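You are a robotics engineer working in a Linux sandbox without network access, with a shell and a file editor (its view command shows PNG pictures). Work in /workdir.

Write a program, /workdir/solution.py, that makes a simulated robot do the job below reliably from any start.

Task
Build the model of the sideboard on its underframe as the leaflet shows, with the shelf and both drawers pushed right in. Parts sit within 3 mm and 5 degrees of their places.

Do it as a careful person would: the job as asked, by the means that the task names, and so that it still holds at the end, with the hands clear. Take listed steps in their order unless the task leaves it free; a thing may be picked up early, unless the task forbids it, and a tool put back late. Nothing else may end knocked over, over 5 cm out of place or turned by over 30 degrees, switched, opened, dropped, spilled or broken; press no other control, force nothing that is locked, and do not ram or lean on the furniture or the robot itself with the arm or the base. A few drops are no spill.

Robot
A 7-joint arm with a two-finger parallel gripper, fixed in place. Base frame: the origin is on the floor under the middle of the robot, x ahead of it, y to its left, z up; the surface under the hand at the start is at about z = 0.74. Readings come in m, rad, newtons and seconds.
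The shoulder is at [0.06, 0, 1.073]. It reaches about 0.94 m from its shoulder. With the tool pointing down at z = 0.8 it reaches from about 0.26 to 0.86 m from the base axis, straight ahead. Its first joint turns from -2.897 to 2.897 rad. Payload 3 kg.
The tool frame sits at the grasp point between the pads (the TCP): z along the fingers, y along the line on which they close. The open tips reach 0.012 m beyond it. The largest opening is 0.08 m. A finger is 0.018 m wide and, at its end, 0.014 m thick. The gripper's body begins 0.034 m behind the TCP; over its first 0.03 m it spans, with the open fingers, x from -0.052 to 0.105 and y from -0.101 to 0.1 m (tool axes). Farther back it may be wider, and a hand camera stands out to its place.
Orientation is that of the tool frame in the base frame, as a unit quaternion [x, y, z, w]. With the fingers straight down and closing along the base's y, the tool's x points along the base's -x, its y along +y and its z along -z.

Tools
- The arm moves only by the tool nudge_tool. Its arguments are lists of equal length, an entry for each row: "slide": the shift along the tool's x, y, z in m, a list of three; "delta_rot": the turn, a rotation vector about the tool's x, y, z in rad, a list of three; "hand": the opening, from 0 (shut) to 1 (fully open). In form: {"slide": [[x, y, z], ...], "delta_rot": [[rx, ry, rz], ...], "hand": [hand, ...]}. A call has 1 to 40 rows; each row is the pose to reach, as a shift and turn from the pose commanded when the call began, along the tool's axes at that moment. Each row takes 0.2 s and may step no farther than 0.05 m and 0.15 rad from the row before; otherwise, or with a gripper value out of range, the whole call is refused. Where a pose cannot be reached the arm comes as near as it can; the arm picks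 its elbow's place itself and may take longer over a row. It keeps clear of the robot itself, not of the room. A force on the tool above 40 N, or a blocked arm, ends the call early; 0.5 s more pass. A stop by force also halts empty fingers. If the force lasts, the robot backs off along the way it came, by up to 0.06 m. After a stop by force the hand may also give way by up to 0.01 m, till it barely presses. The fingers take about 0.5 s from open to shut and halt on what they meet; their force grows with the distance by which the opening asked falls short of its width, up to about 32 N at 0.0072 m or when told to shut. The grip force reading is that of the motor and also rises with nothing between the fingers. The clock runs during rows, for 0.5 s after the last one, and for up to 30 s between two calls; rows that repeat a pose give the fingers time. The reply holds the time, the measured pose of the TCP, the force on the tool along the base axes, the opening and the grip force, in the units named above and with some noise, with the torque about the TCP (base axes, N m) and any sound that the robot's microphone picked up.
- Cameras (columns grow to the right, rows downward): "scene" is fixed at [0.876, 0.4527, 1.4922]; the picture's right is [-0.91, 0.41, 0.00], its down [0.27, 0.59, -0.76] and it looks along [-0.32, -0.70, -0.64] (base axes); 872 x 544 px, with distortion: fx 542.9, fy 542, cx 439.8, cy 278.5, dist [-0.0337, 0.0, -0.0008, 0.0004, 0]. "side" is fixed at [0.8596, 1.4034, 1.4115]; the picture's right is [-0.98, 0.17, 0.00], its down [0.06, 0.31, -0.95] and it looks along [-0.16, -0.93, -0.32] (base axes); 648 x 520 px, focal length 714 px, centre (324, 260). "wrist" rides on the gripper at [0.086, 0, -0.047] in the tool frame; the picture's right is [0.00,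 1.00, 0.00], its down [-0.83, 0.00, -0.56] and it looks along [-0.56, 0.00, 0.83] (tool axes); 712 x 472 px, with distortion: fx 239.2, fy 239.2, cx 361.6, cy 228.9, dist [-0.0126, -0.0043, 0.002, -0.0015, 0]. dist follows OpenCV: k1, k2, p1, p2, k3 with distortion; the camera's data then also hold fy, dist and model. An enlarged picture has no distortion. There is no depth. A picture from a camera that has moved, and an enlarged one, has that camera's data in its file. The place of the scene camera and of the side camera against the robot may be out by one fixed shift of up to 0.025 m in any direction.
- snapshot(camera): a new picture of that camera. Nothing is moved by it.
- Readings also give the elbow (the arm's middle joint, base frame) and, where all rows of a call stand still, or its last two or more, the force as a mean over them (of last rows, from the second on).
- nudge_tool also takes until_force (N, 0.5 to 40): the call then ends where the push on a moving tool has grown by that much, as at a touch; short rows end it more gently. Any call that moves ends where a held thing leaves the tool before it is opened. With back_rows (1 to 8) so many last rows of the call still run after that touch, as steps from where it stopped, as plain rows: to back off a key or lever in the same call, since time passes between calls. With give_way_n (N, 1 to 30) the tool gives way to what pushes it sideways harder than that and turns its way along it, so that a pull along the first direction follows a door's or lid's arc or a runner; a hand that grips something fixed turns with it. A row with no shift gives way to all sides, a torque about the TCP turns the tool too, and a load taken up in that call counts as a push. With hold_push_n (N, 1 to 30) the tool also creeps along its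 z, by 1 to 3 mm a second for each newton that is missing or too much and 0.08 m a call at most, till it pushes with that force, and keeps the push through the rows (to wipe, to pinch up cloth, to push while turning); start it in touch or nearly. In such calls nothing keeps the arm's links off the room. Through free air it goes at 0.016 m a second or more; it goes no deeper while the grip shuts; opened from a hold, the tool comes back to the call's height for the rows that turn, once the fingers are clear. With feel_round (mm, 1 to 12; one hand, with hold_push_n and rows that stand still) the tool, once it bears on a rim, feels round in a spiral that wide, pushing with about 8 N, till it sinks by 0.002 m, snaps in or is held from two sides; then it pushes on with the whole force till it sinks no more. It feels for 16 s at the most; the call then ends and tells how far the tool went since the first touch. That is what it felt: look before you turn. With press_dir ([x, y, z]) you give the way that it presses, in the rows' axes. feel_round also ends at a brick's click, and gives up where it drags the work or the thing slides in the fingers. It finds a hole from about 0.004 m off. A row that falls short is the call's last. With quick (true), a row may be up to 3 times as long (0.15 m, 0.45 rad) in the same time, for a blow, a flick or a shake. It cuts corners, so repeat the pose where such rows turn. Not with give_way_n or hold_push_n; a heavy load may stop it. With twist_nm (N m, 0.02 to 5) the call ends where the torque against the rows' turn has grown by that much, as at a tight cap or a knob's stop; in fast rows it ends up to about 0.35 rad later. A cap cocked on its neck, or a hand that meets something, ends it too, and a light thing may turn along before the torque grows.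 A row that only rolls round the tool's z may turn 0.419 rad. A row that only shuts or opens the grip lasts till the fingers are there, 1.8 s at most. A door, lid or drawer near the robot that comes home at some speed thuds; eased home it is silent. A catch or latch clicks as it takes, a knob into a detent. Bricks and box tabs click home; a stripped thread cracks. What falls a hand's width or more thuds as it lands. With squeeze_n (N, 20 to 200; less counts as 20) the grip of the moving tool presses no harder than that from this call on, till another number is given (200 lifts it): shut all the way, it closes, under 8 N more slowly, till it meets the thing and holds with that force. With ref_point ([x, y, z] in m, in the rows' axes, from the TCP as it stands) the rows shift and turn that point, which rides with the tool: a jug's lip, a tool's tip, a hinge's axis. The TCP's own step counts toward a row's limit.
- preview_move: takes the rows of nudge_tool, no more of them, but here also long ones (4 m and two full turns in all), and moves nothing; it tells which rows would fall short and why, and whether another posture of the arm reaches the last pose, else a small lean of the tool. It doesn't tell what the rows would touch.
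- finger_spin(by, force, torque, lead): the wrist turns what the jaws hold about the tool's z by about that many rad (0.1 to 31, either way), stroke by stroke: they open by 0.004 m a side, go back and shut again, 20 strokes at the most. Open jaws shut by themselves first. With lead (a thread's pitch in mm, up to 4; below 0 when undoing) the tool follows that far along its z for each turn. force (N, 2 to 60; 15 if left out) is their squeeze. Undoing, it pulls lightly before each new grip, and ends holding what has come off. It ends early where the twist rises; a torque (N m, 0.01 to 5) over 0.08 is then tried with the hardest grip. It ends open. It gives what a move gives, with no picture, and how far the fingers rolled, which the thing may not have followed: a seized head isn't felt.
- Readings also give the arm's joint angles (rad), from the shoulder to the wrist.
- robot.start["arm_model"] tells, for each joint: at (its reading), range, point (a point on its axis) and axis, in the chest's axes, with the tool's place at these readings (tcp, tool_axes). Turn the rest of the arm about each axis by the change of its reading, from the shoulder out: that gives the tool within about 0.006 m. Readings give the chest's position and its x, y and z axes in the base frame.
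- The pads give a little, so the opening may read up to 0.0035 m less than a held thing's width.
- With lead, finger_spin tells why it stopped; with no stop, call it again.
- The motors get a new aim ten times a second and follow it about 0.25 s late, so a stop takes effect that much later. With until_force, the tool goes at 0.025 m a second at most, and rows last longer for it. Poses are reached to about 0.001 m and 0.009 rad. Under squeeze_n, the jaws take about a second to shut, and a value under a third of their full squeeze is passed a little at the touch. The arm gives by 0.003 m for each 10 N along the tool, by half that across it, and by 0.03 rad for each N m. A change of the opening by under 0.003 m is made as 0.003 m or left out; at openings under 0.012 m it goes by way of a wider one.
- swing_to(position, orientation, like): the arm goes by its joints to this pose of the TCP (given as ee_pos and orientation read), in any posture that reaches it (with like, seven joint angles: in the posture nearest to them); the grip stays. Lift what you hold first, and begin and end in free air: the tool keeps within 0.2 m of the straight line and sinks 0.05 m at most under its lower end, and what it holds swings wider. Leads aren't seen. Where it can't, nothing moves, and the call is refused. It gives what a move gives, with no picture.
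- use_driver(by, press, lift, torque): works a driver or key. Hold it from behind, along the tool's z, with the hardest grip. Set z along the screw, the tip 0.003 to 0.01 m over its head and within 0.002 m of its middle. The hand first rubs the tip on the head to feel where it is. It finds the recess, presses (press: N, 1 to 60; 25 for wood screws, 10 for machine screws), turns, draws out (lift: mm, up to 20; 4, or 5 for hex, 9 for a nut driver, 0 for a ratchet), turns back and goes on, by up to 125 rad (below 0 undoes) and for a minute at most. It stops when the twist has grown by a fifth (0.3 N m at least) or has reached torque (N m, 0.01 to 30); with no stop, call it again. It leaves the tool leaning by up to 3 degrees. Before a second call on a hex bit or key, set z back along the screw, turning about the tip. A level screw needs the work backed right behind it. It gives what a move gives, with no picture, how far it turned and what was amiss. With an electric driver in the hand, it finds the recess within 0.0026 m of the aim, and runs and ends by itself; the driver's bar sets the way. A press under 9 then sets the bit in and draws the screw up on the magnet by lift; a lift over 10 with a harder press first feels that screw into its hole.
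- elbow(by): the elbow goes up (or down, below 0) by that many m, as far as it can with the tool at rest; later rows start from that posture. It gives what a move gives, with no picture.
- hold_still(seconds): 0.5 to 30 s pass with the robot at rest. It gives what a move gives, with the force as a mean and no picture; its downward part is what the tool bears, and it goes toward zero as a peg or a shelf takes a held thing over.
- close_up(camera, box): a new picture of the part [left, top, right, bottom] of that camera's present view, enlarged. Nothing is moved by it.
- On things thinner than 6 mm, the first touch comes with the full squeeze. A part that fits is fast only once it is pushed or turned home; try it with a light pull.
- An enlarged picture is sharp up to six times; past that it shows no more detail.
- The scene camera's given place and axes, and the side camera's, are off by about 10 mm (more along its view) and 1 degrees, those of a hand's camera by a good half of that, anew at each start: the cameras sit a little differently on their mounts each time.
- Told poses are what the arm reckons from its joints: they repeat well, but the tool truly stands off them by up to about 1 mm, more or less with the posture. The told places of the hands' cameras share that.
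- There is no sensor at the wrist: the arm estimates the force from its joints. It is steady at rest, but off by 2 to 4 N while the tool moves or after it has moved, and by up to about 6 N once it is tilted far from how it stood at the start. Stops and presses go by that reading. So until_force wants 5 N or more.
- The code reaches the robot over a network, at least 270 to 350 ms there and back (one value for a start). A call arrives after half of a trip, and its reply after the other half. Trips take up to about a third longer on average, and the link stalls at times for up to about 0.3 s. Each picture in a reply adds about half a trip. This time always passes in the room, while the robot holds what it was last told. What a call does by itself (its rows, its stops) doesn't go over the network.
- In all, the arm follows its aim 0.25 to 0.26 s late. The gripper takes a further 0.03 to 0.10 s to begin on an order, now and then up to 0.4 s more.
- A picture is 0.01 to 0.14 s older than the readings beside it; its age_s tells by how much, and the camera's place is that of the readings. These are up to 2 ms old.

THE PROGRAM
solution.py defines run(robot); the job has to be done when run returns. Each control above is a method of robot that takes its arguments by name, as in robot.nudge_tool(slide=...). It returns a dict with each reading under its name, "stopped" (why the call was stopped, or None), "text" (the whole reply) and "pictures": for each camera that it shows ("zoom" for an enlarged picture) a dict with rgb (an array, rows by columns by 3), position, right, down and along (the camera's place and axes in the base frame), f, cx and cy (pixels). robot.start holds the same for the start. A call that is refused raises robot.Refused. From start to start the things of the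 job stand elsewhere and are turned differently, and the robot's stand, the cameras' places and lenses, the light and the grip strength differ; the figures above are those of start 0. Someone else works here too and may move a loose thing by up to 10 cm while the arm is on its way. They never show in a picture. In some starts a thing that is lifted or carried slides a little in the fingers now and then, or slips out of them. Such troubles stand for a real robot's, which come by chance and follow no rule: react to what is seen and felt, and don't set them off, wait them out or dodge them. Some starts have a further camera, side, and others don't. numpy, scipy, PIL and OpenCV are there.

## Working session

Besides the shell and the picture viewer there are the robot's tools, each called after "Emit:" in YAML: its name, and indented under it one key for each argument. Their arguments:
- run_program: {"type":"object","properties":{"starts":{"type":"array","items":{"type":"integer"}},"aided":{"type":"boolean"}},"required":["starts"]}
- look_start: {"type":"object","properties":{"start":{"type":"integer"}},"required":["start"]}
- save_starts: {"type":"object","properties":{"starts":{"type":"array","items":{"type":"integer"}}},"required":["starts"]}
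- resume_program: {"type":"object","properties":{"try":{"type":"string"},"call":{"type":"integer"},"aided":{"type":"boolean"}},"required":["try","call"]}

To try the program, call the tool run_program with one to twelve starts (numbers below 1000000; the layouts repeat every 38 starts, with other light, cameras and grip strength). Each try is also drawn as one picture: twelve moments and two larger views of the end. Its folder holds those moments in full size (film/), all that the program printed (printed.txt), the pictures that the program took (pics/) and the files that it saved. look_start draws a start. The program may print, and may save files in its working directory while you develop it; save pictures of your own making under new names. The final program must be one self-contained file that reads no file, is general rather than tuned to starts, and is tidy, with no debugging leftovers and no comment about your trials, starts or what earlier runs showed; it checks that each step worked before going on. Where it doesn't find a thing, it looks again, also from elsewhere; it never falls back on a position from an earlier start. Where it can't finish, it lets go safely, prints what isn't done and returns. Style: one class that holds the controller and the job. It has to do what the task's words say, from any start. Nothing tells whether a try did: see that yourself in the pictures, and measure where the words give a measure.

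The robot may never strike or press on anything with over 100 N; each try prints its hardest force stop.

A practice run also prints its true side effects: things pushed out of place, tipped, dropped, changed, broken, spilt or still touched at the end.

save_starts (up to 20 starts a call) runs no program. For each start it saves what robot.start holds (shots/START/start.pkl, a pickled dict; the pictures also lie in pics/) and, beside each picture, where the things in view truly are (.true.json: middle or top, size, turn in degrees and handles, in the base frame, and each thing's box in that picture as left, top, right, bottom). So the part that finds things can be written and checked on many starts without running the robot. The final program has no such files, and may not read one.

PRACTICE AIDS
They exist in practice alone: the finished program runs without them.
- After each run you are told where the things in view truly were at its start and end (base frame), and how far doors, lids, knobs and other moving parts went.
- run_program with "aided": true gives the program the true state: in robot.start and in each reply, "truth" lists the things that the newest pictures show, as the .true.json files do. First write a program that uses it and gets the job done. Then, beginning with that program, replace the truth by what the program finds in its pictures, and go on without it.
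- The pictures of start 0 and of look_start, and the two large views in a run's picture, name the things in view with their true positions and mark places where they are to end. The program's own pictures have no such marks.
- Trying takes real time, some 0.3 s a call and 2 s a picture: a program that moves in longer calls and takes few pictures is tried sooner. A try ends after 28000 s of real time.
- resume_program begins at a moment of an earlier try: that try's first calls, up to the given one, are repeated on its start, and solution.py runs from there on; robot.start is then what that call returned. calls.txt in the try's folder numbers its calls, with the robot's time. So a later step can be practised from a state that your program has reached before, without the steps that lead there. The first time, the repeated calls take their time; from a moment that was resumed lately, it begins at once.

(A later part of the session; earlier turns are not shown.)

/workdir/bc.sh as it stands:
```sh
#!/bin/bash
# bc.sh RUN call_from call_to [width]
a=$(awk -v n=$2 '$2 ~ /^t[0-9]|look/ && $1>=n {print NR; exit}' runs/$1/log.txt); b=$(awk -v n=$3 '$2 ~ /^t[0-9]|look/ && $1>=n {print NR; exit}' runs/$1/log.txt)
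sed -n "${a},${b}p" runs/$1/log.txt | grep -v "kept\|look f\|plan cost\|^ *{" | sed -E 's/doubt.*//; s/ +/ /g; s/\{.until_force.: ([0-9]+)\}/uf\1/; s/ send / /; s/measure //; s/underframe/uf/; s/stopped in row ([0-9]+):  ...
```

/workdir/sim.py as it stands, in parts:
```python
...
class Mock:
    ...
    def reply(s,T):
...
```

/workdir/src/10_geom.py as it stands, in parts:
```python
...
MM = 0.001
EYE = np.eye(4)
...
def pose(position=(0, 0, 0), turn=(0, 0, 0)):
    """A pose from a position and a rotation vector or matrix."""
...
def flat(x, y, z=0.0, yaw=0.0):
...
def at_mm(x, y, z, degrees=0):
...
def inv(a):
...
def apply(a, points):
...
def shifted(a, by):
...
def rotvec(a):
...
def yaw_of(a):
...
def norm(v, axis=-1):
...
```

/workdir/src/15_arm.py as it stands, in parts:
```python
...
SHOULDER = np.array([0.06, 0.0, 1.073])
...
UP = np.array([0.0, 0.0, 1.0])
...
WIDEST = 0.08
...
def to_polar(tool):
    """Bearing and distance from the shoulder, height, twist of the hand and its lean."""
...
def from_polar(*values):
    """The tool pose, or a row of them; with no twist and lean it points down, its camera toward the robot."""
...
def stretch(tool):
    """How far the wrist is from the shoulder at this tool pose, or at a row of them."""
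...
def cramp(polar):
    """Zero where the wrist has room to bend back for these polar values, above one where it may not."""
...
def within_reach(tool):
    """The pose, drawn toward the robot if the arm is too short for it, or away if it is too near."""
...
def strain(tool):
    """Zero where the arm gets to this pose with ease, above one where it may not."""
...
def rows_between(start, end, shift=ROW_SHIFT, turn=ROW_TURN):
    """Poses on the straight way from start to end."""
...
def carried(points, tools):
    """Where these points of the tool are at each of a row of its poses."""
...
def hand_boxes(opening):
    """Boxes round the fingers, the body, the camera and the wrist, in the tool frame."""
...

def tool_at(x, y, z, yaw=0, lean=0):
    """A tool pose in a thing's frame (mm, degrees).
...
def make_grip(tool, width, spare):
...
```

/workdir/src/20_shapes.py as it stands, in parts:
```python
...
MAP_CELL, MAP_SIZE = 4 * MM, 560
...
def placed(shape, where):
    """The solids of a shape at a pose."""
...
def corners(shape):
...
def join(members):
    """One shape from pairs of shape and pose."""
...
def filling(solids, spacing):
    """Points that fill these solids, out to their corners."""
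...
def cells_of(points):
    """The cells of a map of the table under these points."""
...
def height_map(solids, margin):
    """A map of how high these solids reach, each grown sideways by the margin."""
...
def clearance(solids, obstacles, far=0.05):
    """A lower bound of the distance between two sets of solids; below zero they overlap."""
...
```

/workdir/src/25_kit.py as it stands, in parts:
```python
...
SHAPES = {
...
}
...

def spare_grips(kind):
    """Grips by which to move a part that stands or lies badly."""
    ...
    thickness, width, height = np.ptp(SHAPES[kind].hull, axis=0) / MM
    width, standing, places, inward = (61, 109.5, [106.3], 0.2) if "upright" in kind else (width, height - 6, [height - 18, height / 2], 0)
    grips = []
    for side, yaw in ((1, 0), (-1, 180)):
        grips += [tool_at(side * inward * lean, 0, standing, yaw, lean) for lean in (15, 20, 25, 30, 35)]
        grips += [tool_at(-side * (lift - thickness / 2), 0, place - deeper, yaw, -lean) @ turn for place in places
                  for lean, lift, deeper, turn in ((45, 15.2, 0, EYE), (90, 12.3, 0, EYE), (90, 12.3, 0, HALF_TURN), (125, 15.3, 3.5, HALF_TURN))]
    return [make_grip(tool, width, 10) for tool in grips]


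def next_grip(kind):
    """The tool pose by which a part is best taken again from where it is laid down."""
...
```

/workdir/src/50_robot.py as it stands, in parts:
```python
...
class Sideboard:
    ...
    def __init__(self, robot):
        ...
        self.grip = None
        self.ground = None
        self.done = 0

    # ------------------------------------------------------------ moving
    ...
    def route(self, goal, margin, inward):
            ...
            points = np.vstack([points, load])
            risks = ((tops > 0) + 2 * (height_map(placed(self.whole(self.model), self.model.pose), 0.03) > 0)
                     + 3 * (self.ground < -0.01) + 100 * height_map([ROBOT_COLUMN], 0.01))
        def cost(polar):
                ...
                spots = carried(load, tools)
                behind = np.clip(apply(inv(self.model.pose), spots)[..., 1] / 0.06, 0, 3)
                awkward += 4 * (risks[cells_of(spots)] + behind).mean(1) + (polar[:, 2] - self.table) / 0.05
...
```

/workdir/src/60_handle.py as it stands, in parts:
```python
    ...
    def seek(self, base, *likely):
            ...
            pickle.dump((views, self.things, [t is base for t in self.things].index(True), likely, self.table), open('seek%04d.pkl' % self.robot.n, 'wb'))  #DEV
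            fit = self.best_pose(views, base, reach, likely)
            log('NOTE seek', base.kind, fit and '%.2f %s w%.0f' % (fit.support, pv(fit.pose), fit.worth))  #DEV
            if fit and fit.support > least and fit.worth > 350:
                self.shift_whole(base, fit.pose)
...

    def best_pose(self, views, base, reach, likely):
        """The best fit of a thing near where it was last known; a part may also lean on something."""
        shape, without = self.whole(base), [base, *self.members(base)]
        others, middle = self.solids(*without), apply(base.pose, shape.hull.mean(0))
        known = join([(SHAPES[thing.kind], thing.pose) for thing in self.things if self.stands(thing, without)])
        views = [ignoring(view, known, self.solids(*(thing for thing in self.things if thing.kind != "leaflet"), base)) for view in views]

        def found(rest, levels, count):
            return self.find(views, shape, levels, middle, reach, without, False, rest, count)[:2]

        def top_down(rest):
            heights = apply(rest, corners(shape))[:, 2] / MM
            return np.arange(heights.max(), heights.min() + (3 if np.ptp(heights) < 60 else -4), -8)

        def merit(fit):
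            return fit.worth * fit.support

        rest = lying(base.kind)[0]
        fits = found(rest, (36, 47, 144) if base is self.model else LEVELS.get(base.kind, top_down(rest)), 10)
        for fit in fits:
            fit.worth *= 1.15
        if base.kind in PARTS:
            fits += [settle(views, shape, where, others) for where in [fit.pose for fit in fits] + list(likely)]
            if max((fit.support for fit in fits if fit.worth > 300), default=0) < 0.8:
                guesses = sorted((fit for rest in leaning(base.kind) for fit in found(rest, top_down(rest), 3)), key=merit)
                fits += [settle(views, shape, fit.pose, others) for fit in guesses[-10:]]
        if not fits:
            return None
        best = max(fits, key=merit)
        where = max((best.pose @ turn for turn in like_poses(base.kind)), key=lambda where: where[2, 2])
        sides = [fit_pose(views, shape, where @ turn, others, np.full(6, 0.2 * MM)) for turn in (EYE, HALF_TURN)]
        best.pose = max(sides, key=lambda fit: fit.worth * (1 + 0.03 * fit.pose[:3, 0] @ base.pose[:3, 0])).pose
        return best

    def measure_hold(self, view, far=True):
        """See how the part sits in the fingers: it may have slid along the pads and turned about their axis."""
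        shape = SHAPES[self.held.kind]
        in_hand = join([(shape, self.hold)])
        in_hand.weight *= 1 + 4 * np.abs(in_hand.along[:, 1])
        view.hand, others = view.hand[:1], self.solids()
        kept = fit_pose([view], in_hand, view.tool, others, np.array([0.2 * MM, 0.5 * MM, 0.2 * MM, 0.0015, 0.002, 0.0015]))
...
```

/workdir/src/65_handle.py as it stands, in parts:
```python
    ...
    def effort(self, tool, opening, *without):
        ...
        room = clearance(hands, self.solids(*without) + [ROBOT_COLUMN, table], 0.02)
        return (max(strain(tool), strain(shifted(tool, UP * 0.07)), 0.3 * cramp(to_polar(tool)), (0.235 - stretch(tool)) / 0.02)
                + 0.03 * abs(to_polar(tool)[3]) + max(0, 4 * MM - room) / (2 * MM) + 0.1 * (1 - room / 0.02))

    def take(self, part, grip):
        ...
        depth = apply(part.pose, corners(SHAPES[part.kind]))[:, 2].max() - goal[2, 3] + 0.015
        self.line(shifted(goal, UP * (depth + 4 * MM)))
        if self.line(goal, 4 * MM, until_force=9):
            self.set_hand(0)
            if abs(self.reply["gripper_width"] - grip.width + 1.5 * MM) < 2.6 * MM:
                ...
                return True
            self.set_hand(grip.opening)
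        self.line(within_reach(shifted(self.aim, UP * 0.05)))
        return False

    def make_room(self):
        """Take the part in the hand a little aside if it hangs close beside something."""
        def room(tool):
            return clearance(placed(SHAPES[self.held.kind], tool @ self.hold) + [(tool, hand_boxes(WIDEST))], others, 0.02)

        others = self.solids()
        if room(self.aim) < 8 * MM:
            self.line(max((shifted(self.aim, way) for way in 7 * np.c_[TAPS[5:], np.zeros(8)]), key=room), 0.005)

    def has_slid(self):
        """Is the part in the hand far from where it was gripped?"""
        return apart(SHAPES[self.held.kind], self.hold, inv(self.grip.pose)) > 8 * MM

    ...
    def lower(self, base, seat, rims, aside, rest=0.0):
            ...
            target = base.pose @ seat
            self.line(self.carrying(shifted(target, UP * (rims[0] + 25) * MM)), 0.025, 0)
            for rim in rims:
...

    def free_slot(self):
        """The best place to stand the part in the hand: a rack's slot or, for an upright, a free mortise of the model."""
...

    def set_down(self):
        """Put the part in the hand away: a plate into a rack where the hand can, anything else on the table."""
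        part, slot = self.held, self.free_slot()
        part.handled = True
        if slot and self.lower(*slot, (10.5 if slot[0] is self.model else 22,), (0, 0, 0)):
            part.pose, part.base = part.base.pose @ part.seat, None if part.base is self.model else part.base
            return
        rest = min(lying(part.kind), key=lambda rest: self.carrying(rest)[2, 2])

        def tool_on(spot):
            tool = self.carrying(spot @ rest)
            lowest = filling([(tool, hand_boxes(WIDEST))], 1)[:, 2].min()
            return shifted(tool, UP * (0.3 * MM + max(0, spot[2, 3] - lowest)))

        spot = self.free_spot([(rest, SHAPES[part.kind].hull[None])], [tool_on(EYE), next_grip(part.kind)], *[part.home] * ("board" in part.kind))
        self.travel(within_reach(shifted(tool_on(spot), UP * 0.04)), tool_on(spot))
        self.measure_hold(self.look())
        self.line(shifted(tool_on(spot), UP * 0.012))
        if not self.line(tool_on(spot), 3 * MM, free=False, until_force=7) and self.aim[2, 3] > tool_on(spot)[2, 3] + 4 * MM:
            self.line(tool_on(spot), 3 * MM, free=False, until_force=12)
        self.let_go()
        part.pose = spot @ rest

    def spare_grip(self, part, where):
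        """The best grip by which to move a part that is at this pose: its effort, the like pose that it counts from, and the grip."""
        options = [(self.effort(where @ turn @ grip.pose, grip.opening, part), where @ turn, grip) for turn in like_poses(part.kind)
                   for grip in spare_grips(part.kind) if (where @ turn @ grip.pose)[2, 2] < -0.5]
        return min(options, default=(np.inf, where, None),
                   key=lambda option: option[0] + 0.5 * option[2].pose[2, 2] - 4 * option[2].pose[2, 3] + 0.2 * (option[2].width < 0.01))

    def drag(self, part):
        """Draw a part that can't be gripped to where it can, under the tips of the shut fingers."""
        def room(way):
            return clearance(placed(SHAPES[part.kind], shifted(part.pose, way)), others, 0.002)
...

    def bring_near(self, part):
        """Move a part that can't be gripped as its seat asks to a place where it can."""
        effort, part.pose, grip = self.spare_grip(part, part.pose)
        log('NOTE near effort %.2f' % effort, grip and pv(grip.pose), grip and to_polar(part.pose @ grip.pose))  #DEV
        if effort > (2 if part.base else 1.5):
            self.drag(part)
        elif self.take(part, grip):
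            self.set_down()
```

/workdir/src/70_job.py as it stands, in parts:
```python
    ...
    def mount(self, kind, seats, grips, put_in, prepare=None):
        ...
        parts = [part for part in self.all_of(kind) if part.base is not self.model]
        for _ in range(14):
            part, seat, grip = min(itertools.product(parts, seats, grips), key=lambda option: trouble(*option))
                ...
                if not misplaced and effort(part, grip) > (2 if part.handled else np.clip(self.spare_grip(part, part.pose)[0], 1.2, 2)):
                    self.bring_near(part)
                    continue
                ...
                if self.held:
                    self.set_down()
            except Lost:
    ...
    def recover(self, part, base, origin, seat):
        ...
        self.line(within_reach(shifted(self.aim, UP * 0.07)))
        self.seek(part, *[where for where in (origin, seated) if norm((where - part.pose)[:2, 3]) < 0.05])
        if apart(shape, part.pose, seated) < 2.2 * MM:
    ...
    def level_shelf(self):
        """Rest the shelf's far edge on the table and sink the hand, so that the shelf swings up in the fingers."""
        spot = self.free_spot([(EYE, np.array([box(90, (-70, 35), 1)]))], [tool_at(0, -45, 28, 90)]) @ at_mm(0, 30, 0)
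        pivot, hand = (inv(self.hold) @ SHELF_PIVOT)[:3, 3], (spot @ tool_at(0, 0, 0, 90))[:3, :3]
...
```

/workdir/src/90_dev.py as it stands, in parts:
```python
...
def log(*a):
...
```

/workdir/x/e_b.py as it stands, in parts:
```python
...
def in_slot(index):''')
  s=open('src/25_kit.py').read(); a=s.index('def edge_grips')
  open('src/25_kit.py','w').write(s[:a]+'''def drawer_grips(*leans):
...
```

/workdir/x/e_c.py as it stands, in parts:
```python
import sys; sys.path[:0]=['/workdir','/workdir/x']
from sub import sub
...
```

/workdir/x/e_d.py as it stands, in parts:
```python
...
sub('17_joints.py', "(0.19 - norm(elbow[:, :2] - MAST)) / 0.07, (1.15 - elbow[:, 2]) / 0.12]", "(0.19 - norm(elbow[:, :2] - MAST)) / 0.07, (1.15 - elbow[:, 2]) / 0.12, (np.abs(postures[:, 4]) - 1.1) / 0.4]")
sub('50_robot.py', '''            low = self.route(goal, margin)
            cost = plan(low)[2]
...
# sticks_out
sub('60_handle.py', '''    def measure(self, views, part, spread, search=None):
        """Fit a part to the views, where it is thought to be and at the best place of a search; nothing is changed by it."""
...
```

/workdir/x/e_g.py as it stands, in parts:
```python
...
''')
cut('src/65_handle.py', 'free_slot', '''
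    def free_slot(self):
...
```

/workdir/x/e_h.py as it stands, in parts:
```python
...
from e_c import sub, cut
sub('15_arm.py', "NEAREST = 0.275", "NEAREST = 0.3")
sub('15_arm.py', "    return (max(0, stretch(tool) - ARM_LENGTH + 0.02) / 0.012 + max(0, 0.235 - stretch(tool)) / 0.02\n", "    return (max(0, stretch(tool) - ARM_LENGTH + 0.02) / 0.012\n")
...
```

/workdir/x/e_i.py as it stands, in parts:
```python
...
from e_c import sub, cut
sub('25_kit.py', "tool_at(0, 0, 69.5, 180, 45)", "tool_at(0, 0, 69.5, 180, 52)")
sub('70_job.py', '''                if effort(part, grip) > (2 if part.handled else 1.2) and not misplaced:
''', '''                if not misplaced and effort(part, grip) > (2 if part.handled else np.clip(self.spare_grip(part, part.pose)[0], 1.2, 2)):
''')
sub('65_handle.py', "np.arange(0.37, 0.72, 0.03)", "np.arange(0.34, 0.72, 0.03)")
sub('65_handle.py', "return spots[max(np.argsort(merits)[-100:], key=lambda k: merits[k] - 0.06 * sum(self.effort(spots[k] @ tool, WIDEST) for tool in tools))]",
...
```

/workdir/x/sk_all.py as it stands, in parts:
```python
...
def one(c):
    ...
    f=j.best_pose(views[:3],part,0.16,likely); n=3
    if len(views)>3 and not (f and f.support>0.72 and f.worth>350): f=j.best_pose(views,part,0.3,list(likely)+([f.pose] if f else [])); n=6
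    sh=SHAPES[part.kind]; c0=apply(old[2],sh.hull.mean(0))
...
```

```bash
cd /workdir; cat > /tmp/e1.py <<'EOF'
import sys; sys.path[:0]=['/workdir','/workdir/x']
from e_c import sub, cut
sub('60_handle.py',"and fit.worth > 350:","and fit.worth * fit.support > 200:")
cut('src/60_handle.py','best_pose','''
    def best_pose(self, views, base, reach, likely):
        """The best fit of a thing near where it was last known; a part may also lean on something or stand on edge."""
        shape, without = self.whole(base), [base, *self.members(base)]
        others, middle = self.solids(*without), apply(base.pose, shape.hull.mean(0))
        known = join([(SHAPES[thing.kind], thing.pose) for thing in self.things if self.stands(thing, without)])
        printed = self.solids(base, *(thing for thing in self.things if thing.kind != "leaflet"))
        views = [ignoring(view, known, printed) for view in views]

        def found(rest, levels, count):
            return self.find(views, shape, levels, middle, reach, without, False, rest, count)[:2]

        def settled(poses):
            fits = (settle(views, shape, where, others) for where in poses)
            return [fit for fit in fits if clearance(placed(shape, fit.pose), others) > -3 * MM]

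        def top_down(rest):
            heights = apply(rest, corners(shape))[:, 2] / MM
            return np.arange(heights.max(), heights.min() + (3 if np.ptp(heights) < 60 else -4), -8)

        def merit(fit):
            return fit.worth * fit.support

        rest = lying(base.kind)[0]
        fits = found(rest, (36, 47, 144) if base is self.model else LEVELS.get(base.kind, top_down(rest)), 10)
        for fit in fits:
            fit.worth *= 1.15
        if base.kind in PARTS:
            fits += settled([fit.pose for fit in fits] + list(likely))
            if max((fit.support for fit in fits if fit.worth > 300), default=0) < 0.8:
                guesses = sorted((fit for rest in leaning(base.kind) for fit in found(rest, top_down(rest), 3)), key=merit)
                fits += settled(fit.pose for fit in guesses[-14:])
        if not fits:
            return None
        best = max(fits, key=merit)
        where = max((best.pose @ turn for turn in like_poses(base.kind)), key=lambda where: where[2, 2])
        sides = [fit_pose(views, shape, where @ turn, others, np.full(6, 0.2 * MM)) for turn in (EYE, HALF_TURN)]
        best.pose = max(sides, key=lambda fit: fit.worth * (1 + 0.03 * fit.pose[:3, 0] @ base.pose[:3, 0])).pose
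        return best
''')
EOF
python3 /tmp/e1.py
sed -i 's/f.worth>350/f.worth*f.support>200/' x/sk_all.py
OMP_NUM_THREADS=1 timeout 570 python3 x/sk_all.py 26#293,26#312,28#193,28#271,28#442,26#1260,33#614,18#100; python3 x/sk_show.py 26#1260,33#614
```

```text
18#100 grooved upright old 0.54 miss 103 t23 | new n6/6 0.34 w230 moved 368 z -1-6 up 0.00 82s
26#293 upright old 0.65 miss 58 t0 | new n6/6 0.82 w1448 moved 292 z -1-85 up 0.00 75s
26#312 upright old 0.55 miss 70 t0 | new n6/6 0.42 w417 moved 284 z -8-98 up 0.96 80s
26#1260 top board old 0.91 miss 0 t180 | new n3/3 0.55 w1066 moved 22 z 12-42 up 0.92 24s
28#193 upright old 0.61 miss 3 t0 | new n6/6 0.79 w1919 moved 4 z 0-107 up 1.00 86s
28#271 upright old 0.63 miss 4 t0 | new n6/6 0.78 w1918 moved 4 z 0-107 up 1.00 83s
28#442 wide panel old 0.79 miss 185 t0 | new n6/6 0.54 w530 moved 459 z 49-62 up 0.00 60s
33#614 wide panel old 0.94 miss 2 t90 | new n3/6 0.80 w475 moved 171 z 29-35 up 0.01 14s
8
```

View /tmp/m.png

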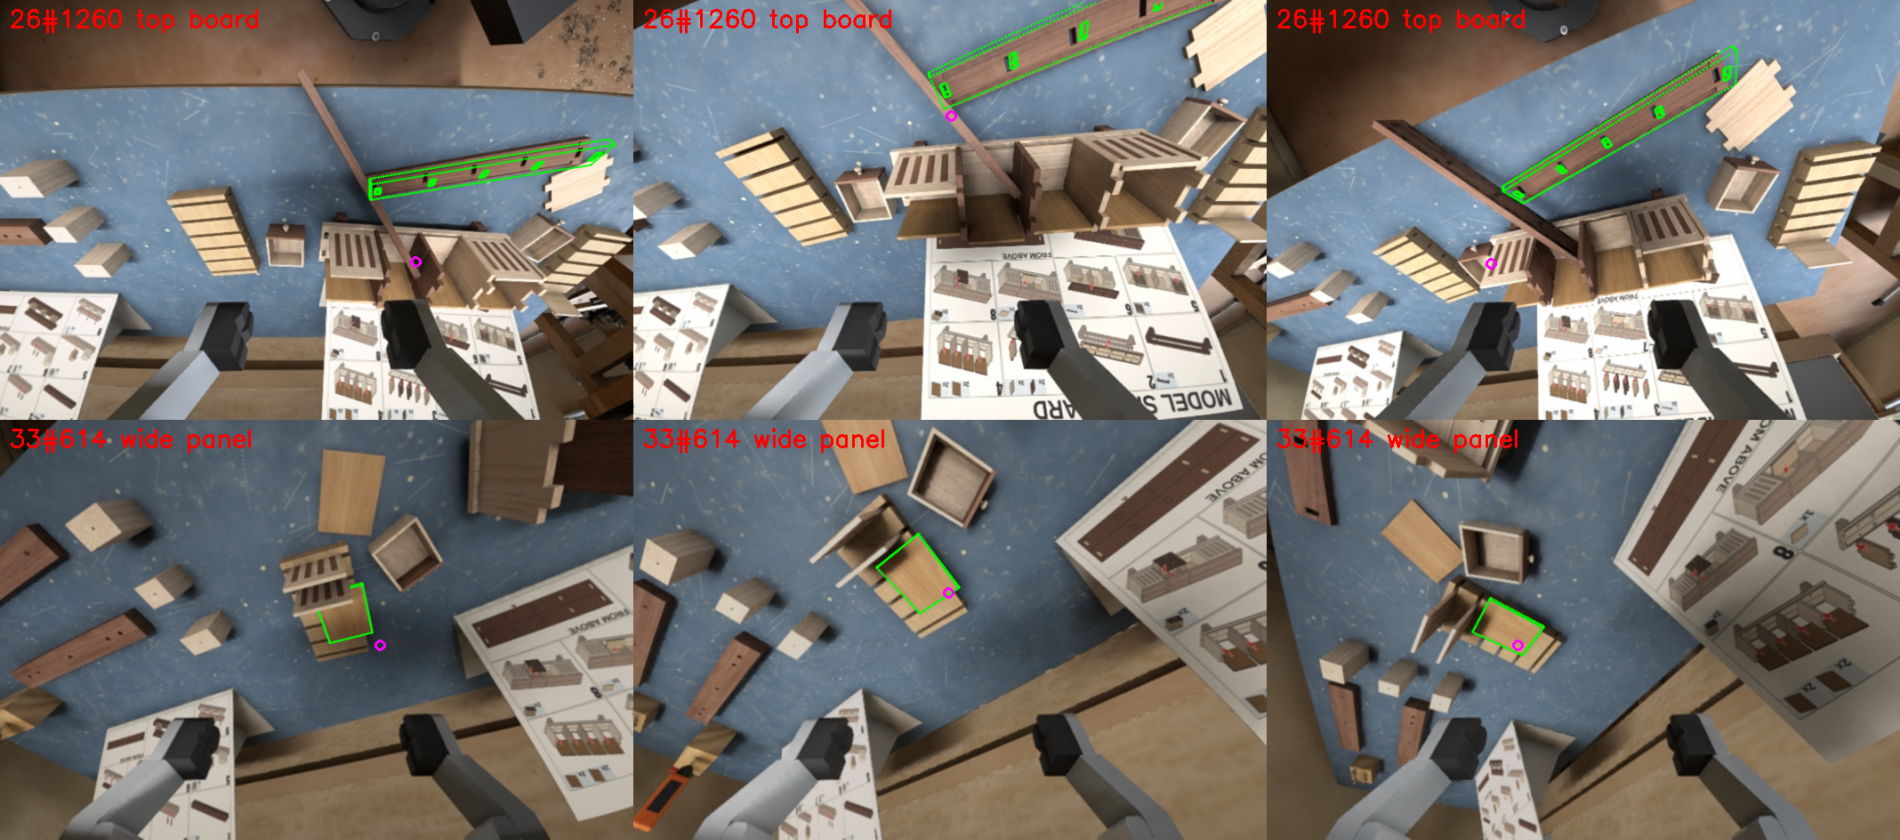

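```bash
cd /workdir; cat > /tmp/e1.py <<'EOF'
import sys; sys.path[:0]=['/workdir','/workdir/x']
from e_c import sub, cut
sub('60_handle.py',"return [fit for fit in fits if clearance(placed(shape, fit.pose), others) > -3 * MM]","return [fit for fit in fits if clearance([(fit.pose, shape.hull.mean(0) + np.zeros((1, 2, 3)))], others) > 0.5 * MM]")
EOF
python3 /tmp/e1.py
OMP_NUM_THREADS=1 timeout 570 python3 x/sk_all.py 26#293,28#193,28#271,28#442,18#320,30#272; ./bc.sh 031_start28 345 374 200 | head -50; ./bc.sh 031_start28 476 484 220
```

```text
18#320 narrow panel old 0.82 miss 1 t90 | new n3/3 0.81 w356 moved 1 z 30-39 up 0.02 26s
26#293 upright old 0.65 miss 58 t0 | new n6/6 0.82 w1448 moved 292 z -1-85 up 0.00 121s
28#193 upright old 0.61 miss 3 t0 | new n3/6 0.83 w389 moved 181 z 36-144 up 1.00 25s
28#271 upright old 0.63 miss 4 t0 | new n6/6 0.91 w676 moved 128 z 36-144 up 1.00 31s
28#442 wide panel old 0.79 miss 185 t0 | new n6/6 0.63 w554 moved 256 z 35-105 up 0.71 88s
30#272 wide panel old 0.68 miss 143 t3 | new n3/6 0.76 w423 moved 146 z 32-124 up 0.95 20s
6
 345 n11 err [-0.38 0.16 0.23 | 1.4 1.2 1.3] F[0.8, -0.2, 0.8] w70.8 
 locate upright sup 0.97 n283 d [0.82 -0.17 -0.28 | -1.0 -0.3 -2.7]
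 347 n4 err [0.04 0.15 -0.42 | 2.3 0.7 4.0] F[2.1, 1.4, -0.4] w70.8 
 348 n5 uf9 err [-0.16 0.05 1.05 | 2.3 0.7 1.3] F[-0.8, 1.1, 2.6] w70.5 
 349 n1 err [-0.34 0.15 1.11 | 3.1 2.3 1.1] F[-3.43, 1.11, 7.81] w69.6 ROW1 passed
 350 n1 err [0.00 0.00 -0.20 | 0.0 0.0 0.0] F[0.83, 1.26, 2.27] w70.8 
 351 n4 err [0.30 -0.30 -0.60 | 0.0 0.0 0.0] F[-0.6, 0.5, -0.1] w70.8 
MOUNT upright effort 51.91 polar [-0.33 0.47 0.74 0.77 -1.13 -1.09]
NOTE near effort 0.26 [-8.80 0.00 106.30 | 2221.4 0.0 2221.4] [-0.29 0.45 0.75 -0.85 -0. -0. ]
 352 n2 err [-0.36 -0.15 -0.15 | 3.4 2.4 1.3] F[0.1, 0.1, 0.8] w70.8 
 locate upright sup 0.94 n284 d [0.53 0.16 -0.01 | -0.4 -0.5 -5.7]
 354 n4 err [-0.01 -0.24 -0.41 | -1.5 -6.3 -1.9] F[0.6, 2.1, 1.0] w70.8 
 355 n5 uf9 err [-0.21 0.46 1.12 | -3.8 -2.5 -1.9] F[-1.0, 2.1, 5.8] w70.8 
 356 n1 err [0.33 0.27 0.89 | -0.3 -1.4 -1.5] F[-0.31, 0.62, 3.87] w60.0 
LOST stopped in row 4: the held thing left the tool; the commanded pose is now the measured one
CK 357 lost real 2001
 358 n1 err [-0.20 0.00 -0.10 | -0.6 2.8 -1.7] F[1.45, 0.43, -0.94] w70.5 
 359 n5 err [-0.60 0.00 -0.10 | -0.6 2.8 -1.7] F[-1.4, 0.9, 0.7] w70.5 
 360 n13 err [0.24 0.27 -0.21 | -0.3 -4.0 -0.9] F[0.19, 0.26, 0.47] w70.5 
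 362 n12 err [0.40 -0.62 -0.46 | -2.0 0.4 1.5] F[0.55, 1.26, 0.56] w70.5 
 364 n12 err [0.31 0.02 0.74 | -1.3 2.5 -0.9] F[-0.38, -0.05, 0.3] w70.5 
NOTE seek upright 0.89 [493.48 -128.39 743.15 | 893.2 1378.4 -893.2]
NOTE true upright miss 0.9 tilt 90 z [0.74, 0.747] at [-164. -95. 4.] r 0.49 pic 367
MOUNT upright effort 49.47 polar [-0.41 0.51 0.74 0.83 1.06 1.16]
NOTE near effort 0.16 [-8.80 0.00 106.30 | 2221.4 0.0 2221.4] [-0.29 0.45 0.75 -0.86 -0. -0. ]
 368 n12 err [-0.20 0.06 -0.55 | 2.3 -0.1 1.5] F[2.1, 0.7, 0.6] w70.5 
 locate upright sup 0.96 n283 d [0.82 -0.23 -0.11 | -1.1 -0.5 -3.6]
 370 n4 err [-0.21 0.57 -0.20 | 3.5 -0.3 5.2] F[-0.3, 0.0, 0.9] w70.5 
 371 n5 uf9 err [0.09 0.47 0.81 | 1.9 0.8 -2.0] F[0.6, 3.1, 4.5] w70.5 
 372 n1 err [0.28 0.61 1.01 | 1.6 0.7 -0.1] F[-1.81, 2.66, 9.52] w60.6 ROW1 passed
 373 n6 err [-0.70 0.10 -0.40 | 2.8 0.6 -0.0] F[0.1, 1.8, -1.4] w60.3 [-156.50 -41.87 52.78 | 1316.4 1134.1 -1320.0] 
 476 n11 err [-0.00 0.08 -0.03 | 2.8 0.6 3.2] F[0.4, 1.8, 1.5] w0.0 
 477 n4 err [0.20 -0.22 -0.03 | 2.8 0.6 3.2] F[-1.0, 1.4, 0.8] w0.0 
 478 n9 uf6 err [-0.50 -0.32 10.17 | 2.8 0.6 3.2] F[0.7, 0.9, 2.3] w0.0 ROW7 changed
 479 n5 {'hold_push_n': 7} err [23.38 13.30 0.40 | -1.1 -1.7 -0.0] F[0.8, 1.1, 1.7] w0.0 ROW2 passed
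 480 n6 err [0.30 0.50 -0.70 | 0.0 0.0 0.0] F[1.0, 1.2, 1.0] w0.0 
 481 n12 err [-0.58 -0.08 0.24 | 1.0 -2.7 -1.9] F[1.19, 1.73, 1.66] w79.8 
 483 n12 err [0.27 0.14 -0.21 | -1.7 1.1 2.4] F[0.36, 1.42, 0.42] w79.8 
```

```bash
cd /workdir; grep -h -B2 "^LOST" runs/0[23]*/log.txt | grep -A0 -E "LOST forced top" | head; for r in runs/0[23]*_start*; do grep -H -A30 -E "^LOST" $r/log.txt | grep -E "NOTE true.*top|NOTE seek top" | sed 's/runs.//; s/.log.txt//' | cut -c1-150; done | head -30; ./bc.sh 031_start26 1096 1104 200;  ./bc.sh 031_start26 1243 1251 200
```

```text
LOST forced top board at [  0. -48. 175.]
--
LOST forced top board at [  0. -95. 177.]
--
LOST forced top board at [ -0. -25. 175.]
031_start26-NOTE seek top board 0.79 [344.22 289.53 739.62 | 0.1 4.6 2236.0]
031_start26-NOTE true top board miss 0.9 tilt 180 z [0.74, 0.751] at [   6. -135.    6.] r 0.41 pic 780
031_start26-NOTE seek top board 0.92 [349.47 300.00 739.77 | -2.3 -0.5 -773.5]
031_start26-NOTE true top board miss 0.6 tilt 180 z [0.74, 0.751] at [   1. -124.    6.] r 0.42 pic 1113
031_start26-NOTE seek top board 0.91 [283.71 332.88 739.22 | -28.6 8.0 -586.5]
031_start26-NOTE true top board miss 0.4 tilt 180 z [0.74, 0.751] at [ -67. -153.    5.] r 0.40 pic 1260
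031_start34-NOTE seek top board 0.92 [480.62 -8.28 739.88 | -1.1 0.4 1978.6]
031_start34-NOTE true top board miss 1.5 tilt 0 z [0.74, 0.751] at [  3. -95.   6.] r 0.42 pic 470
031_start37-NOTE seek top board 0.90 [352.93 366.70 739.85 | -0.6 -1.1 -632.1]
031_start37-NOTE true top board miss 1.0 tilt 180 z [0.74, 0.751] at [  1. -69.   6.] r 0.47 pic 967
1096 n20 err [-0.28 -0.01 -0.21 | -1.2 -3.8 -3.9] F[1.6, -0.2, -0.2] w52.1 
 locate top board sup 0.94 n297 d [0.51 0.34 -0.49 | -0.3 -1.0 -0.0]
1098 n4 err [-0.39 0.08 0.20 | -0.4 -3.1 -3.9] F[0.9, -0.6, 1.5] w52.1 
1099 n6 uf9 err [0.31 -0.12 0.70 | -0.4 -3.1 -3.9] F[2.1, 0.0, 0.5] w52.1 
1100 n1 err [0.29 -0.11 0.56 | 1.5 -3.5 2.7] F[1.75, -0.97, 1.21] w44.2 
1101 n6 err [0.39 -0.41 0.06 | -0.4 -3.0 5.2] F[1.2, 0.1, -1.5] w44.2 [-66.52 -154.24 49.41 | 2.6 0.1 286.2] 
 hold sup 0.83 w929 d(tool) [-0.02 0.51 -0.29 | -0.0 -2.3 -1.1] 
LOST stopped in row 9: the held thing left the tool; the commanded pose is now the measured one
CK 1103 lost real 4344
1104 n1 err [0.00 0.00 0.10 | 0.0 0.0 0.0] F[0.58, 1.0, -1.1] w52.1 
1243 n17 err [-0.24 -0.04 -0.85 | 1.1 -2.8 -0.5] F[1.9, -0.2, 0.8] w52.4 
 locate top board sup 0.91 n324 d [-0.15 1.86 -0.18 | 0.4 -0.6 -14.7]
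1245 n4 err [-0.29 0.25 -0.64 | 2.5 0.1 -1.1] F[1.7, -0.1, 0.8] w52.4 
1246 n4 uf9 err [-0.09 0.75 0.06 | 2.5 0.1 -1.1] F[2.2, 0.1, 0.3] w52.4 
1247 n1 err [0.12 0.72 -0.15 | 1.3 2.8 -1.0] F[1.74, 0.51, 0.84] w43.7 
1248 n6 err [-0.18 0.42 -0.65 | 2.4 0.1 -1.0] F[2.2, 0.3, -0.6] w43.7 
 hold sup 0.79 w1416 d(tool) [0.15 0.48 0.11 | -0.0 -0.0 -0.6] 
LOST stopped in row 19: the held thing left the tool; the commanded pose is now the measured one
CK 1250 lost real 4744
1251 n1 err [0.20 -0.10 -0.30 | 0.0 0.0 0.0] F[1.73, 0.05, -0.05] w52.1 
```

```bash
cd /workdir; cat > /tmp/e1.py <<'EOF'
import sys; sys.path[:0]=['/workdir','/workdir/x']
from e_c import sub, cut
# ---- kit
sub('25_kit.py','''    width, standing, places, inward = (61, 109.5, [106.3], 0.2) if "upright" in kind else (width, height - 6, [height - 18, height / 2], 0)
    grips = []
    for side, yaw in ((1, 0), (-1, 180)):
        grips += [tool_at(side * inward * lean, 0, standing, yaw, lean) for lean in (15, 20, 25, 30, 35)]
        grips += [tool_at(-side * (lift - thickness / 2), 0, place - deeper, yaw, -lean) @ turn for place in places
                  for lean, lift, deeper, turn in ((45, 15.2, 0, EYE), (90, 12.3, 0, EYE), (90, 12.3, 0, HALF_TURN), (125, 15.3, 3.5, HALF_TURN))]
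    return [make_grip(tool, width, 10) for tool in grips]
''','''    shoulder = height - 10.5 * ("upright" in kind)
    on_faces = [tool_at(0, side * (width / 2 - 9), shoulder - 9, yaw, -45 * side * np.sign(yaw)) for side in (1, -1) for yaw in (90, -90)]
    width, standing, places, inward = (61, 109.5, [106.3], 0.2) if "upright" in kind else (width, height - 6, [height - 18, height / 2], 0)
    on_edges = []
    for side, yaw in ((1, 0), (-1, 180)):
        on_edges += [tool_at(side * inward * lean, 0, standing, yaw, lean) for lean in (15, 20, 25, 30, 35)]
        on_edges += [tool_at(-side * (lift - thickness / 2), 0, place - deeper, yaw, -lean) @ turn for place in places
                     for lean, lift, deeper, turn in ((45, 15.2, 0, EYE), (90, 12.3, 0, EYE), (90, 12.3, 0, HALF_TURN), (125, 15.3, 3.5, HALF_TURN))
                     if lean > 45 or place > height / 2]
    return [make_grip(tool, width, 10) for tool in on_edges] + [make_grip(tool, thickness, 14) for tool in on_faces]
''')
cut('src/25_kit.py','next_grip','''
def next_grip(kind, rest):
    """The tool pose by which a part is best taken again from where it is put down to rest."""
    if kind not in PLATES:
        return (drawer_grips(28) if kind == "drawer" else board_grips(9))[0].pose
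    return rest @ (SHELF_GRIPS if kind == "shelf" else face_grips(kind))[0].pose if rest[2, 2] > 0.5 else tool_at(0, -45, 15, -90, 45)
''')
# ---- handling
sub('15_arm.py','''def tool_at(''','''def lowest_point(tool, opening):
    return filling([(tool, hand_boxes(opening))], 1)[:, 2].min()


def tool_at(''')
sub('50_robot.py','''        self.ground = None
''','''        self.ground = None
        self.failed_grips = []
''')
sub('65_handle.py','''        return (max(strain(tool), strain(shifted(tool, UP * 0.07)), 0.3 * cramp(to_polar(tool)), (0.235 - stretch(tool)) / 0.02)
''','''        failures = sum(norm((tool - failed)[:3, 3]) < 0.01 and norm(rotvec(inv(tool) @ failed)) < 0.3 for failed in self.failed_grips)
        return (max(strain(tool), strain(shifted(tool, UP * 0.07)), 0.3 * cramp(to_polar(tool)), (0.235 - stretch(tool)) / 0.02) + 0.45 * failures
''')
sub('65_handle.py','''        self.line(shifted(goal, UP * (depth + 4 * MM)))
        if self.line(goal, 4 * MM, until_force=9):
''','''        self.line(shifted(goal, UP * (depth + 4 * MM)))
        if self.reach_down(goal):
''')
sub('65_handle.py','''            self.set_hand(grip.opening)
        self.line(within_reach(shifted(self.aim, UP * 0.05)))
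        return False
''','''            self.set_hand(grip.opening)
        self.failed_grips.append(goal)
        self.line(within_reach(shifted(self.aim, UP * 0.05)))
        return False

    def reach_down(self, goal):
        """Bring the open fingers down to a grip; where their tips get to the table, they end just clear of it."""
        gap = lowest_point(goal, self.opening) - self.table
        if gap > 1.2 * MM:
            return self.line(goal, 4 * MM, until_force=9)
        goal = shifted(goal, -UP * (gap + 0.6 * MM))
        if not self.line(shifted(goal, UP * 3.5 * MM), 4 * MM, 0, until_force=9):
            return False
        self.line(goal, 0.8 * MM, free=False)
        return self.line(shifted(goal, UP * (self.tool()[2, 3] - goal[2, 3] + 0.9 * MM)), free=False)
''')
cut('src/65_handle.py','free_spot','''
    def free_spot(self, solids, tools, *spots, yaws=(0, -0.4, 0.4)):
        """A pose on the table, its y turned so from straight away, with room for these solids and easy for these tool poses."""
        bare = np.uint8(height_map(self.solids() + [ROBOT_COLUMN], 0) == 0)
        rooms = np.minimum(cv2.distanceTransform(bare, cv2.DIST_L2, 5) * MAP_CELL, self.ground + 0.03)
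        spots = np.array([*spots] + [flat(*from_polar(bearing, distance, 0)[:2, 3], self.table, bearing - np.pi / 2 + yaw)
                                     for bearing in to_polar(self.model.pose)[0] + np.arange(-1, 1.01, 0.08)
                                     for distance in np.arange(0.34, 0.72, 0.03) for yaw in yaws])
        room = rooms[cells_of(carried(filling(solids, 0.02), spots))].min(1)
        behind = apply(inv(self.model.pose), spots[:, :3, 3])[:, 1] > -0.03
        merits = (np.minimum(room, 0.07) - (room < 0.008) - 0.03 * behind
                  - 0.02 * norm(spots[:, :3, 3] - self.aim[:3, 3]) - 0.05 * np.abs(norm(spots[:, :2, 3] - SHOULDER[:2]) - 0.53))
        best, most = None, -np.inf
        for k in np.argsort(-merits):
            if merits[k] > most + 0.008:
                merit = merits[k] - 0.06 * sum(self.effort(spots[k] @ tool, WIDEST) for tool in tools)
                best, most = (spots[k], merit) if merit > most else (best, most)
        return best
''')
cut('src/65_handle.py','free_slot','''
    def free_slots(self, kind):
        """The racks and their empty slots in which a part of this kind can stand."""
        racks = [rack for rack in self.things if kind in RACK_CONTENTS.get(rack.kind, ()) or kind in PANELS and rack.kind in RACK_CONTENTS]
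        return [(rack, in_slot(k)) for rack in racks for k in range(6)
                if all(norm((other.seat - in_slot(k))[:3, 3]) > 0.01 for other in self.members(rack))]

    def best_slot(self):
        """The best slot for the part in the hand, if it is held so that the camera looks past it."""
        def effort(rack, seat):
            return self.effort(self.carrying(rack.pose @ seat), self.grip.opening)

        slots = [(rack, seat @ turn) for rack, seat in self.free_slots(self.held.kind) for turn in (EYE, HALF_TURN) if self.hold[0, 2] > -0.4]
        return min((slot for slot in slots if effort(*slot) < 1.2), default=None,
                   key=lambda slot: effort(*slot) + 8 * slot[1][0, 3] + (self.held.kind not in RACK_CONTENTS[slot[0].kind]))
''')
cut('src/65_handle.py','set_down','''
    def set_down(self):
        """Put the part in the hand away: a plate into a rack or on its end where the hand can, anything else flat on the table."""
        part, slot = self.held, self.best_slot()
        part.handled = True
        if slot and self.lower(*slot, (22,), (0, 0, 0)):
            part.pose = part.base.pose @ part.seat
            return
        if part.kind == "shelf" and self.hold[2, 0] < 0:
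            self.hold = self.hold @ HALF_TURN
        stands = part.kind in PLATES and self.hold[2, 2] < -0.5
        rest = EYE if stands else min(lying(part.kind), key=lambda rest: self.carrying(rest)[2, 2])

        def tool_on(spot):
            tool = self.carrying(spot @ rest)
            return shifted(tool, UP * (0.3 * MM + max(0, spot[2, 3] - lowest_point(tool, WIDEST))))

        spot = self.free_spot([(rest, SHAPES[part.kind].hull[None])], [tool_on(EYE), next_grip(part.kind, rest)],
                              *[part.home] * ("board" in part.kind), yaws=np.arange(12) * np.pi / 6 if part.kind in PLATES else (0, -0.4, 0.4))
        log('NOTE down', 'stands' if stands else 'lies', to_polar(tool_on(spot)), 'effort %.2f then %.2f' % (self.effort(tool_on(spot), WIDEST), self.effort(spot @ next_grip(part.kind, rest), WIDEST)), pv(inv(self.model.pose) @ spot))  #DEV
        self.travel(within_reach(shifted(tool_on(spot), UP * 0.04)), tool_on(spot))
        self.measure_hold(self.look())
        self.line(shifted(tool_on(spot), UP * 0.012))
        self.line(shifted(tool_on(spot), UP * 3 * MM), 3 * MM, 0, free=False, until_force=10)
        self.line(shifted(self.aim, UP * -3.3 * MM), 0.9 * MM, free=False)
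        self.let_go()
        part.pose = spot @ rest
''')
cut('src/65_handle.py','spare_grip','''
    def spare_grip(self, part, where):
        """The best grip by which to move a part that is at this pose: its effort, the like pose that it counts from, and the grip."""
        def trouble(effort, _, grip):
            return effort + (effort > 1) + grip.pose[2, 2] - 4 * grip.pose[2, 3] + 0.2 * (grip.width < 0.01)

        options = [(self.effort(where @ turn @ grip.pose, grip.opening, part), where @ turn, grip) for turn in like_poses(part.kind)
                   for grip in spare_grips(part.kind) if (where @ turn @ grip.pose)[2, 2] < -0.5]
        return min(options, default=(np.inf, where, None), key=lambda option: trouble(*option))
''')
cut('src/65_handle.py','drag','''
    def drag(self, part, worst):
        """Draw a part, under the tips of the shut fingers, to where gripping it takes less effort than this; tells whether it could."""
        def room(way):
            return clearance(placed(SHAPES[part.kind], shifted(part.pose, way)), others, 0.002)

        def trouble(tool, way):
            tip = apply(tool, (0, 0, 0.012))
            efforts = [self.effort(shifted(tool, way * share), 0, part) for share in np.linspace(0, 1, 1 + int(np.ceil(norm(way) / 0.05)))]
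            return max(efforts) + 5 * norm(tip - middle) + 20 * (tip[2] - middle[2])

        others, middle = self.solids(part) + [ROBOT_COLUMN], apply(part.pose, SHAPES[part.kind].hull.mean(0))
        ways = []
        for heading in (flat(0, 0, 0, yaw_of(self.model.pose) + angle)[:3, 0] for angle in np.arange(16) * np.pi / 8):
            free = itertools.takewhile(lambda way: room(way) > room(0) - 2 * MM and self.ground[cells_of(middle + way)] > min(0, self.ground[cells_of(middle)] - 0.005),
                                       np.outer(np.arange(0.015, 0.3, 0.015), heading))
            ways += [(self.spare_grip(part, shifted(part.pose, way))[0], way) for way in list(free)[::-4]]
        tools = [from_polar(*to_polar(pose(tip + 2 * MM * UP))[:3], twist, 0, lean) @ at_mm(0, 0, -12 - 12 * abs(lean))
                 for tip in upper_face(part.kind, part.pose) for twist in np.arange(-3, 7) * np.pi / 6 for lean in (0, -0.45, 0.45)]
        tools = sorted(tools, key=lambda tool: trouble(tool, 0 * UP))[:16]
        for effort, way in sorted((option for option in ways if option[0] <= worst), key=lambda option: min(option[0], 99) + 3 * norm(option[1])):
            tool = min(tools, key=lambda tool: trouble(tool, way))
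            if trouble(tool, way) < 2.2:
                break
        else:
            return False
        log('NOTE drag', way, to_polar(tool), 'trouble %.2f' % trouble(tool, way), 'then %.2f' % effort)  #DEV
        self.opening = 0
        self.travel(within_reach(shifted(tool, UP * 0.07)), tool, shifted(tool, way))
        self.line(shifted(tool, UP * 0.012))
        for _ in range(4):
            self.line(shifted(self.aim, UP * -0.024), 3 * MM, free=False, until_force=6)
            left = (shifted(tool, way) - self.aim)[:3, 3] * (1, 1, 0)
            start = shifted(self.aim, left * min(1, 4 * MM / norm(left)))
            self.send(rows_between(self.aim, start, 1.5 * MM) + rows_between(start, shifted(self.aim, left), 8 * MM), free=False, hold_push_n=6)
            if not self.reply["stopped"]:
                break
        self.aim, self.aim_doubt = self.tool(), 1.0
        part.pose = shifted(part.pose, (self.aim - tool)[:3, 3] * (1, 1, 0))
        self.line(within_reach(shifted(self.aim, UP * 0.07)), 0.015)
        self.opening = WIDEST
        self.seek(part)
        return True
''')
cut('src/65_handle.py','bring_near','''
    def bring_near(self, part):
        """Move a part that can't be gripped as its seat asks to a place where it can."""
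        effort, part.pose, grip = self.spare_grip(part, part.pose)
        log('NOTE near effort %.2f' % effort, grip and pv(grip.pose), grip and to_polar(part.pose @ grip.pose))  #DEV
        if effort > (2 if part.base else 1.2) and self.drag(part, np.inf if effort > 2.6 else effort - 0.3):
            return
        if effort > 2.6:
            raise Stuck(f"the hand has no room to take the {part.kind}")
        if self.take(part, grip):
            self.set_down()
''')
sub('65_handle.py',"(rims[0] + 25) * MM)), 0.025, 0)","(rims[0] + 25) * MM)), 0.04, 0)")
sub('70_job.py',"for _ in range(14):","for _ in range(20):")
sub('70_job.py',"self.seek(part, *[where for where in (origin, seated) if norm((where - part.pose)[:2, 3]) < 0.05])","""slots = [rack.pose @ seat for rack, seat in self.free_slots(part.kind)]
        self.seek(part, *[where for where in (origin, seated, *slots) if norm((where - part.pose)[:2, 3]) < 0.05])""")
# ---- routing
sub('50_robot.py',"risks = ((tops > 0) + 2 * (height_map","risks = ((tops > 0) + 4 * (tops > self.table + 0.06) + 2 * (height_map")
sub('50_robot.py',"[..., 1] / 0.06, 0, 3)","[..., 1] / 0.025, 0, 3)")
EOF
python3 /tmp/e1.py; cat x/plan.py | head -40; grep -n "MISS" runs/031_start35/log.txt | head -8 | cut -c1-220;  grep -n "MISS" runs/031_start7/log.txt | head -8 | cut -c1-220
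```

```text
exec(open('sim.py').read().split("if __name__")[0])
def plan_im(j,extra=(),size=560,S=520,things=None):
    im=np.full((size*3//4,size,3),255,np.uint8); M=inv(j.model.pose)
    def px(P):
        Q=apply(M,P); return np.int32(np.c_[size/2+Q[:,0]*S,size*.36-Q[:,1]*S])
    for r in (.3,.7,.8):
        a=np.linspace(-3,3,200); cv2.polylines(im,[px(np.c_[.06+r*np.cos(a),r*np.sin(a),0*a])],False,(230,200,200),1)
    for t in (things or j.things):
        for at,b in placed(SHAPES[t.kind],t.pose):
            for lo,hi in b:
                P=apply(at,np.array(list(itertools.product(*np.array([lo,hi]).T)))); cv2.polylines(im,[cv2.convexHull(px(P))],True,(0,0,255) if t.kind=='drawer' else (90,90,90),1)
    for P,col in extra: cv2.polylines(im,[px(np.array(P))],False,col,1)
    cv2.circle(im,tuple(px(SHOULDER[None])[0]),5,(0,0,0),-1)
    return im
if __name__=='__main__':
    ims=[]
    for n in map(int,sys.argv[1].split(',')):
        j0=layout(n); import copy; T=copy.deepcopy(j0.things); j=simulate(n); ex=[]
        for step in range(18):
            P=[apply(h[1],SHAPES[h[0]].hull.mean(0)) for d,_,h in j.robot.trace if d==step and h]
            if P: ex.append((P,(0,160,0) if step<2 or step in(13,14) else (255,0,0) if step<13 else (200,0,200)))
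        im=plan_im(j,ex,things=T); cv2.putText(im,str(n),(10,30),0,1,(0,0,0)); ims.append(im)
    while len(ims)%3: ims.append(0*ims[0])
    cv2.imwrite('/tmp/m.png',np.vstack([np.hstack(ims[k:k+3]) for k in range(0,len(ims),3)]))
200: 117 t272 send n9  err [0.48 0.57 25.11 | -6.5 11.4 -1.0] F[-1.4, -3.7, 0.4] q-0.9,1.2,1.1,1.9,-2.9,1.6,2.1 w60.2  MISS
204: 118 t274 send n2  err [0.18 0.17 17.91 | -2.4 20.4 -10.5] F[-1.4, -2.3, 1.2] q-0.9,1.2,1.1,1.9,-2.8,1.6,2.1 w60.2  MISS
248: 143 t332 send n9  err [1.05 0.87 14.44 | 2.4 16.0 -7.5] F[-1.6, -4.3, 0.9] q-0.9,1.2,1.1,1.8,-2.9,1.6,2.1 w60.2  MISS
223: 142 t316 send n17  err [-9.22 -1.27 4.46 | 288.3 -502.6 -1068.5] F[1.3, 2.5, -0.7] q1.4,0.7,-0.5,1.7,2.9,-0.6,-2.3 w16.0  MISS
228: 143 t319 send n15  err [-9.22 -2.57 2.26 | 268.8 -484.0 -1009.9] F[1.2, 1.4, 0.2] q1.4,0.7,-0.5,1.7,2.8,-0.6,-2.4 w16.0  MISS
233: 144 t323 send n14  err [-9.02 -4.37 2.16 | 248.3 -461.4 -951.2] F[1.4, 1.0, 0.4] q1.3,0.6,-0.4,1.7,2.8,-0.6,-2.5 w16.0  MISS
238: 145 t327 send n14  err [-9.32 -5.07 -0.54 | 234.1 -442.7 -897.2] F[0.2, 2.1, 0.7] q1.3,0.6,-0.4,1.7,2.8,-0.6,-2.5 w16.0  MISS
243: 146 t330 send n13  err [-10.02 -6.87 -2.24 | 224.4 -416.3 -835.2] F[1.5, 2.2, 0.3] q1.2,0.6,-0.3,1.7,2.8,-0.6,-2.6 w16.0  MISS
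248: 148 t332 send n8  err [-8.45 -7.17 18.37 | 212.7 -395.3 -759.7] F[1.0, 0.0, 0.1] q1.1,0.6,-0.3,1.7,2.8,-0.6,-2.7 w16.0  MISS
250: 149 t333 send n18 {'until_force': 9} err [-8.35 -7.47 56.47 | 199.5 -350.4 -671.1] F[1.9, 1.5, 1.4] q1.0,0.6,-0.2,1.7,2.8,-0.6,-2.8 w16.0  MISS
252: 150 t334 send n4  err [-0.70 -0.60 -43.10 | 0.0 0.0 0.0] F[1.4, 1.1, -0.4] q1.0,0.6,-0.2,1.7,2.8,-0.6,-2.8 w16.0  MISS
```

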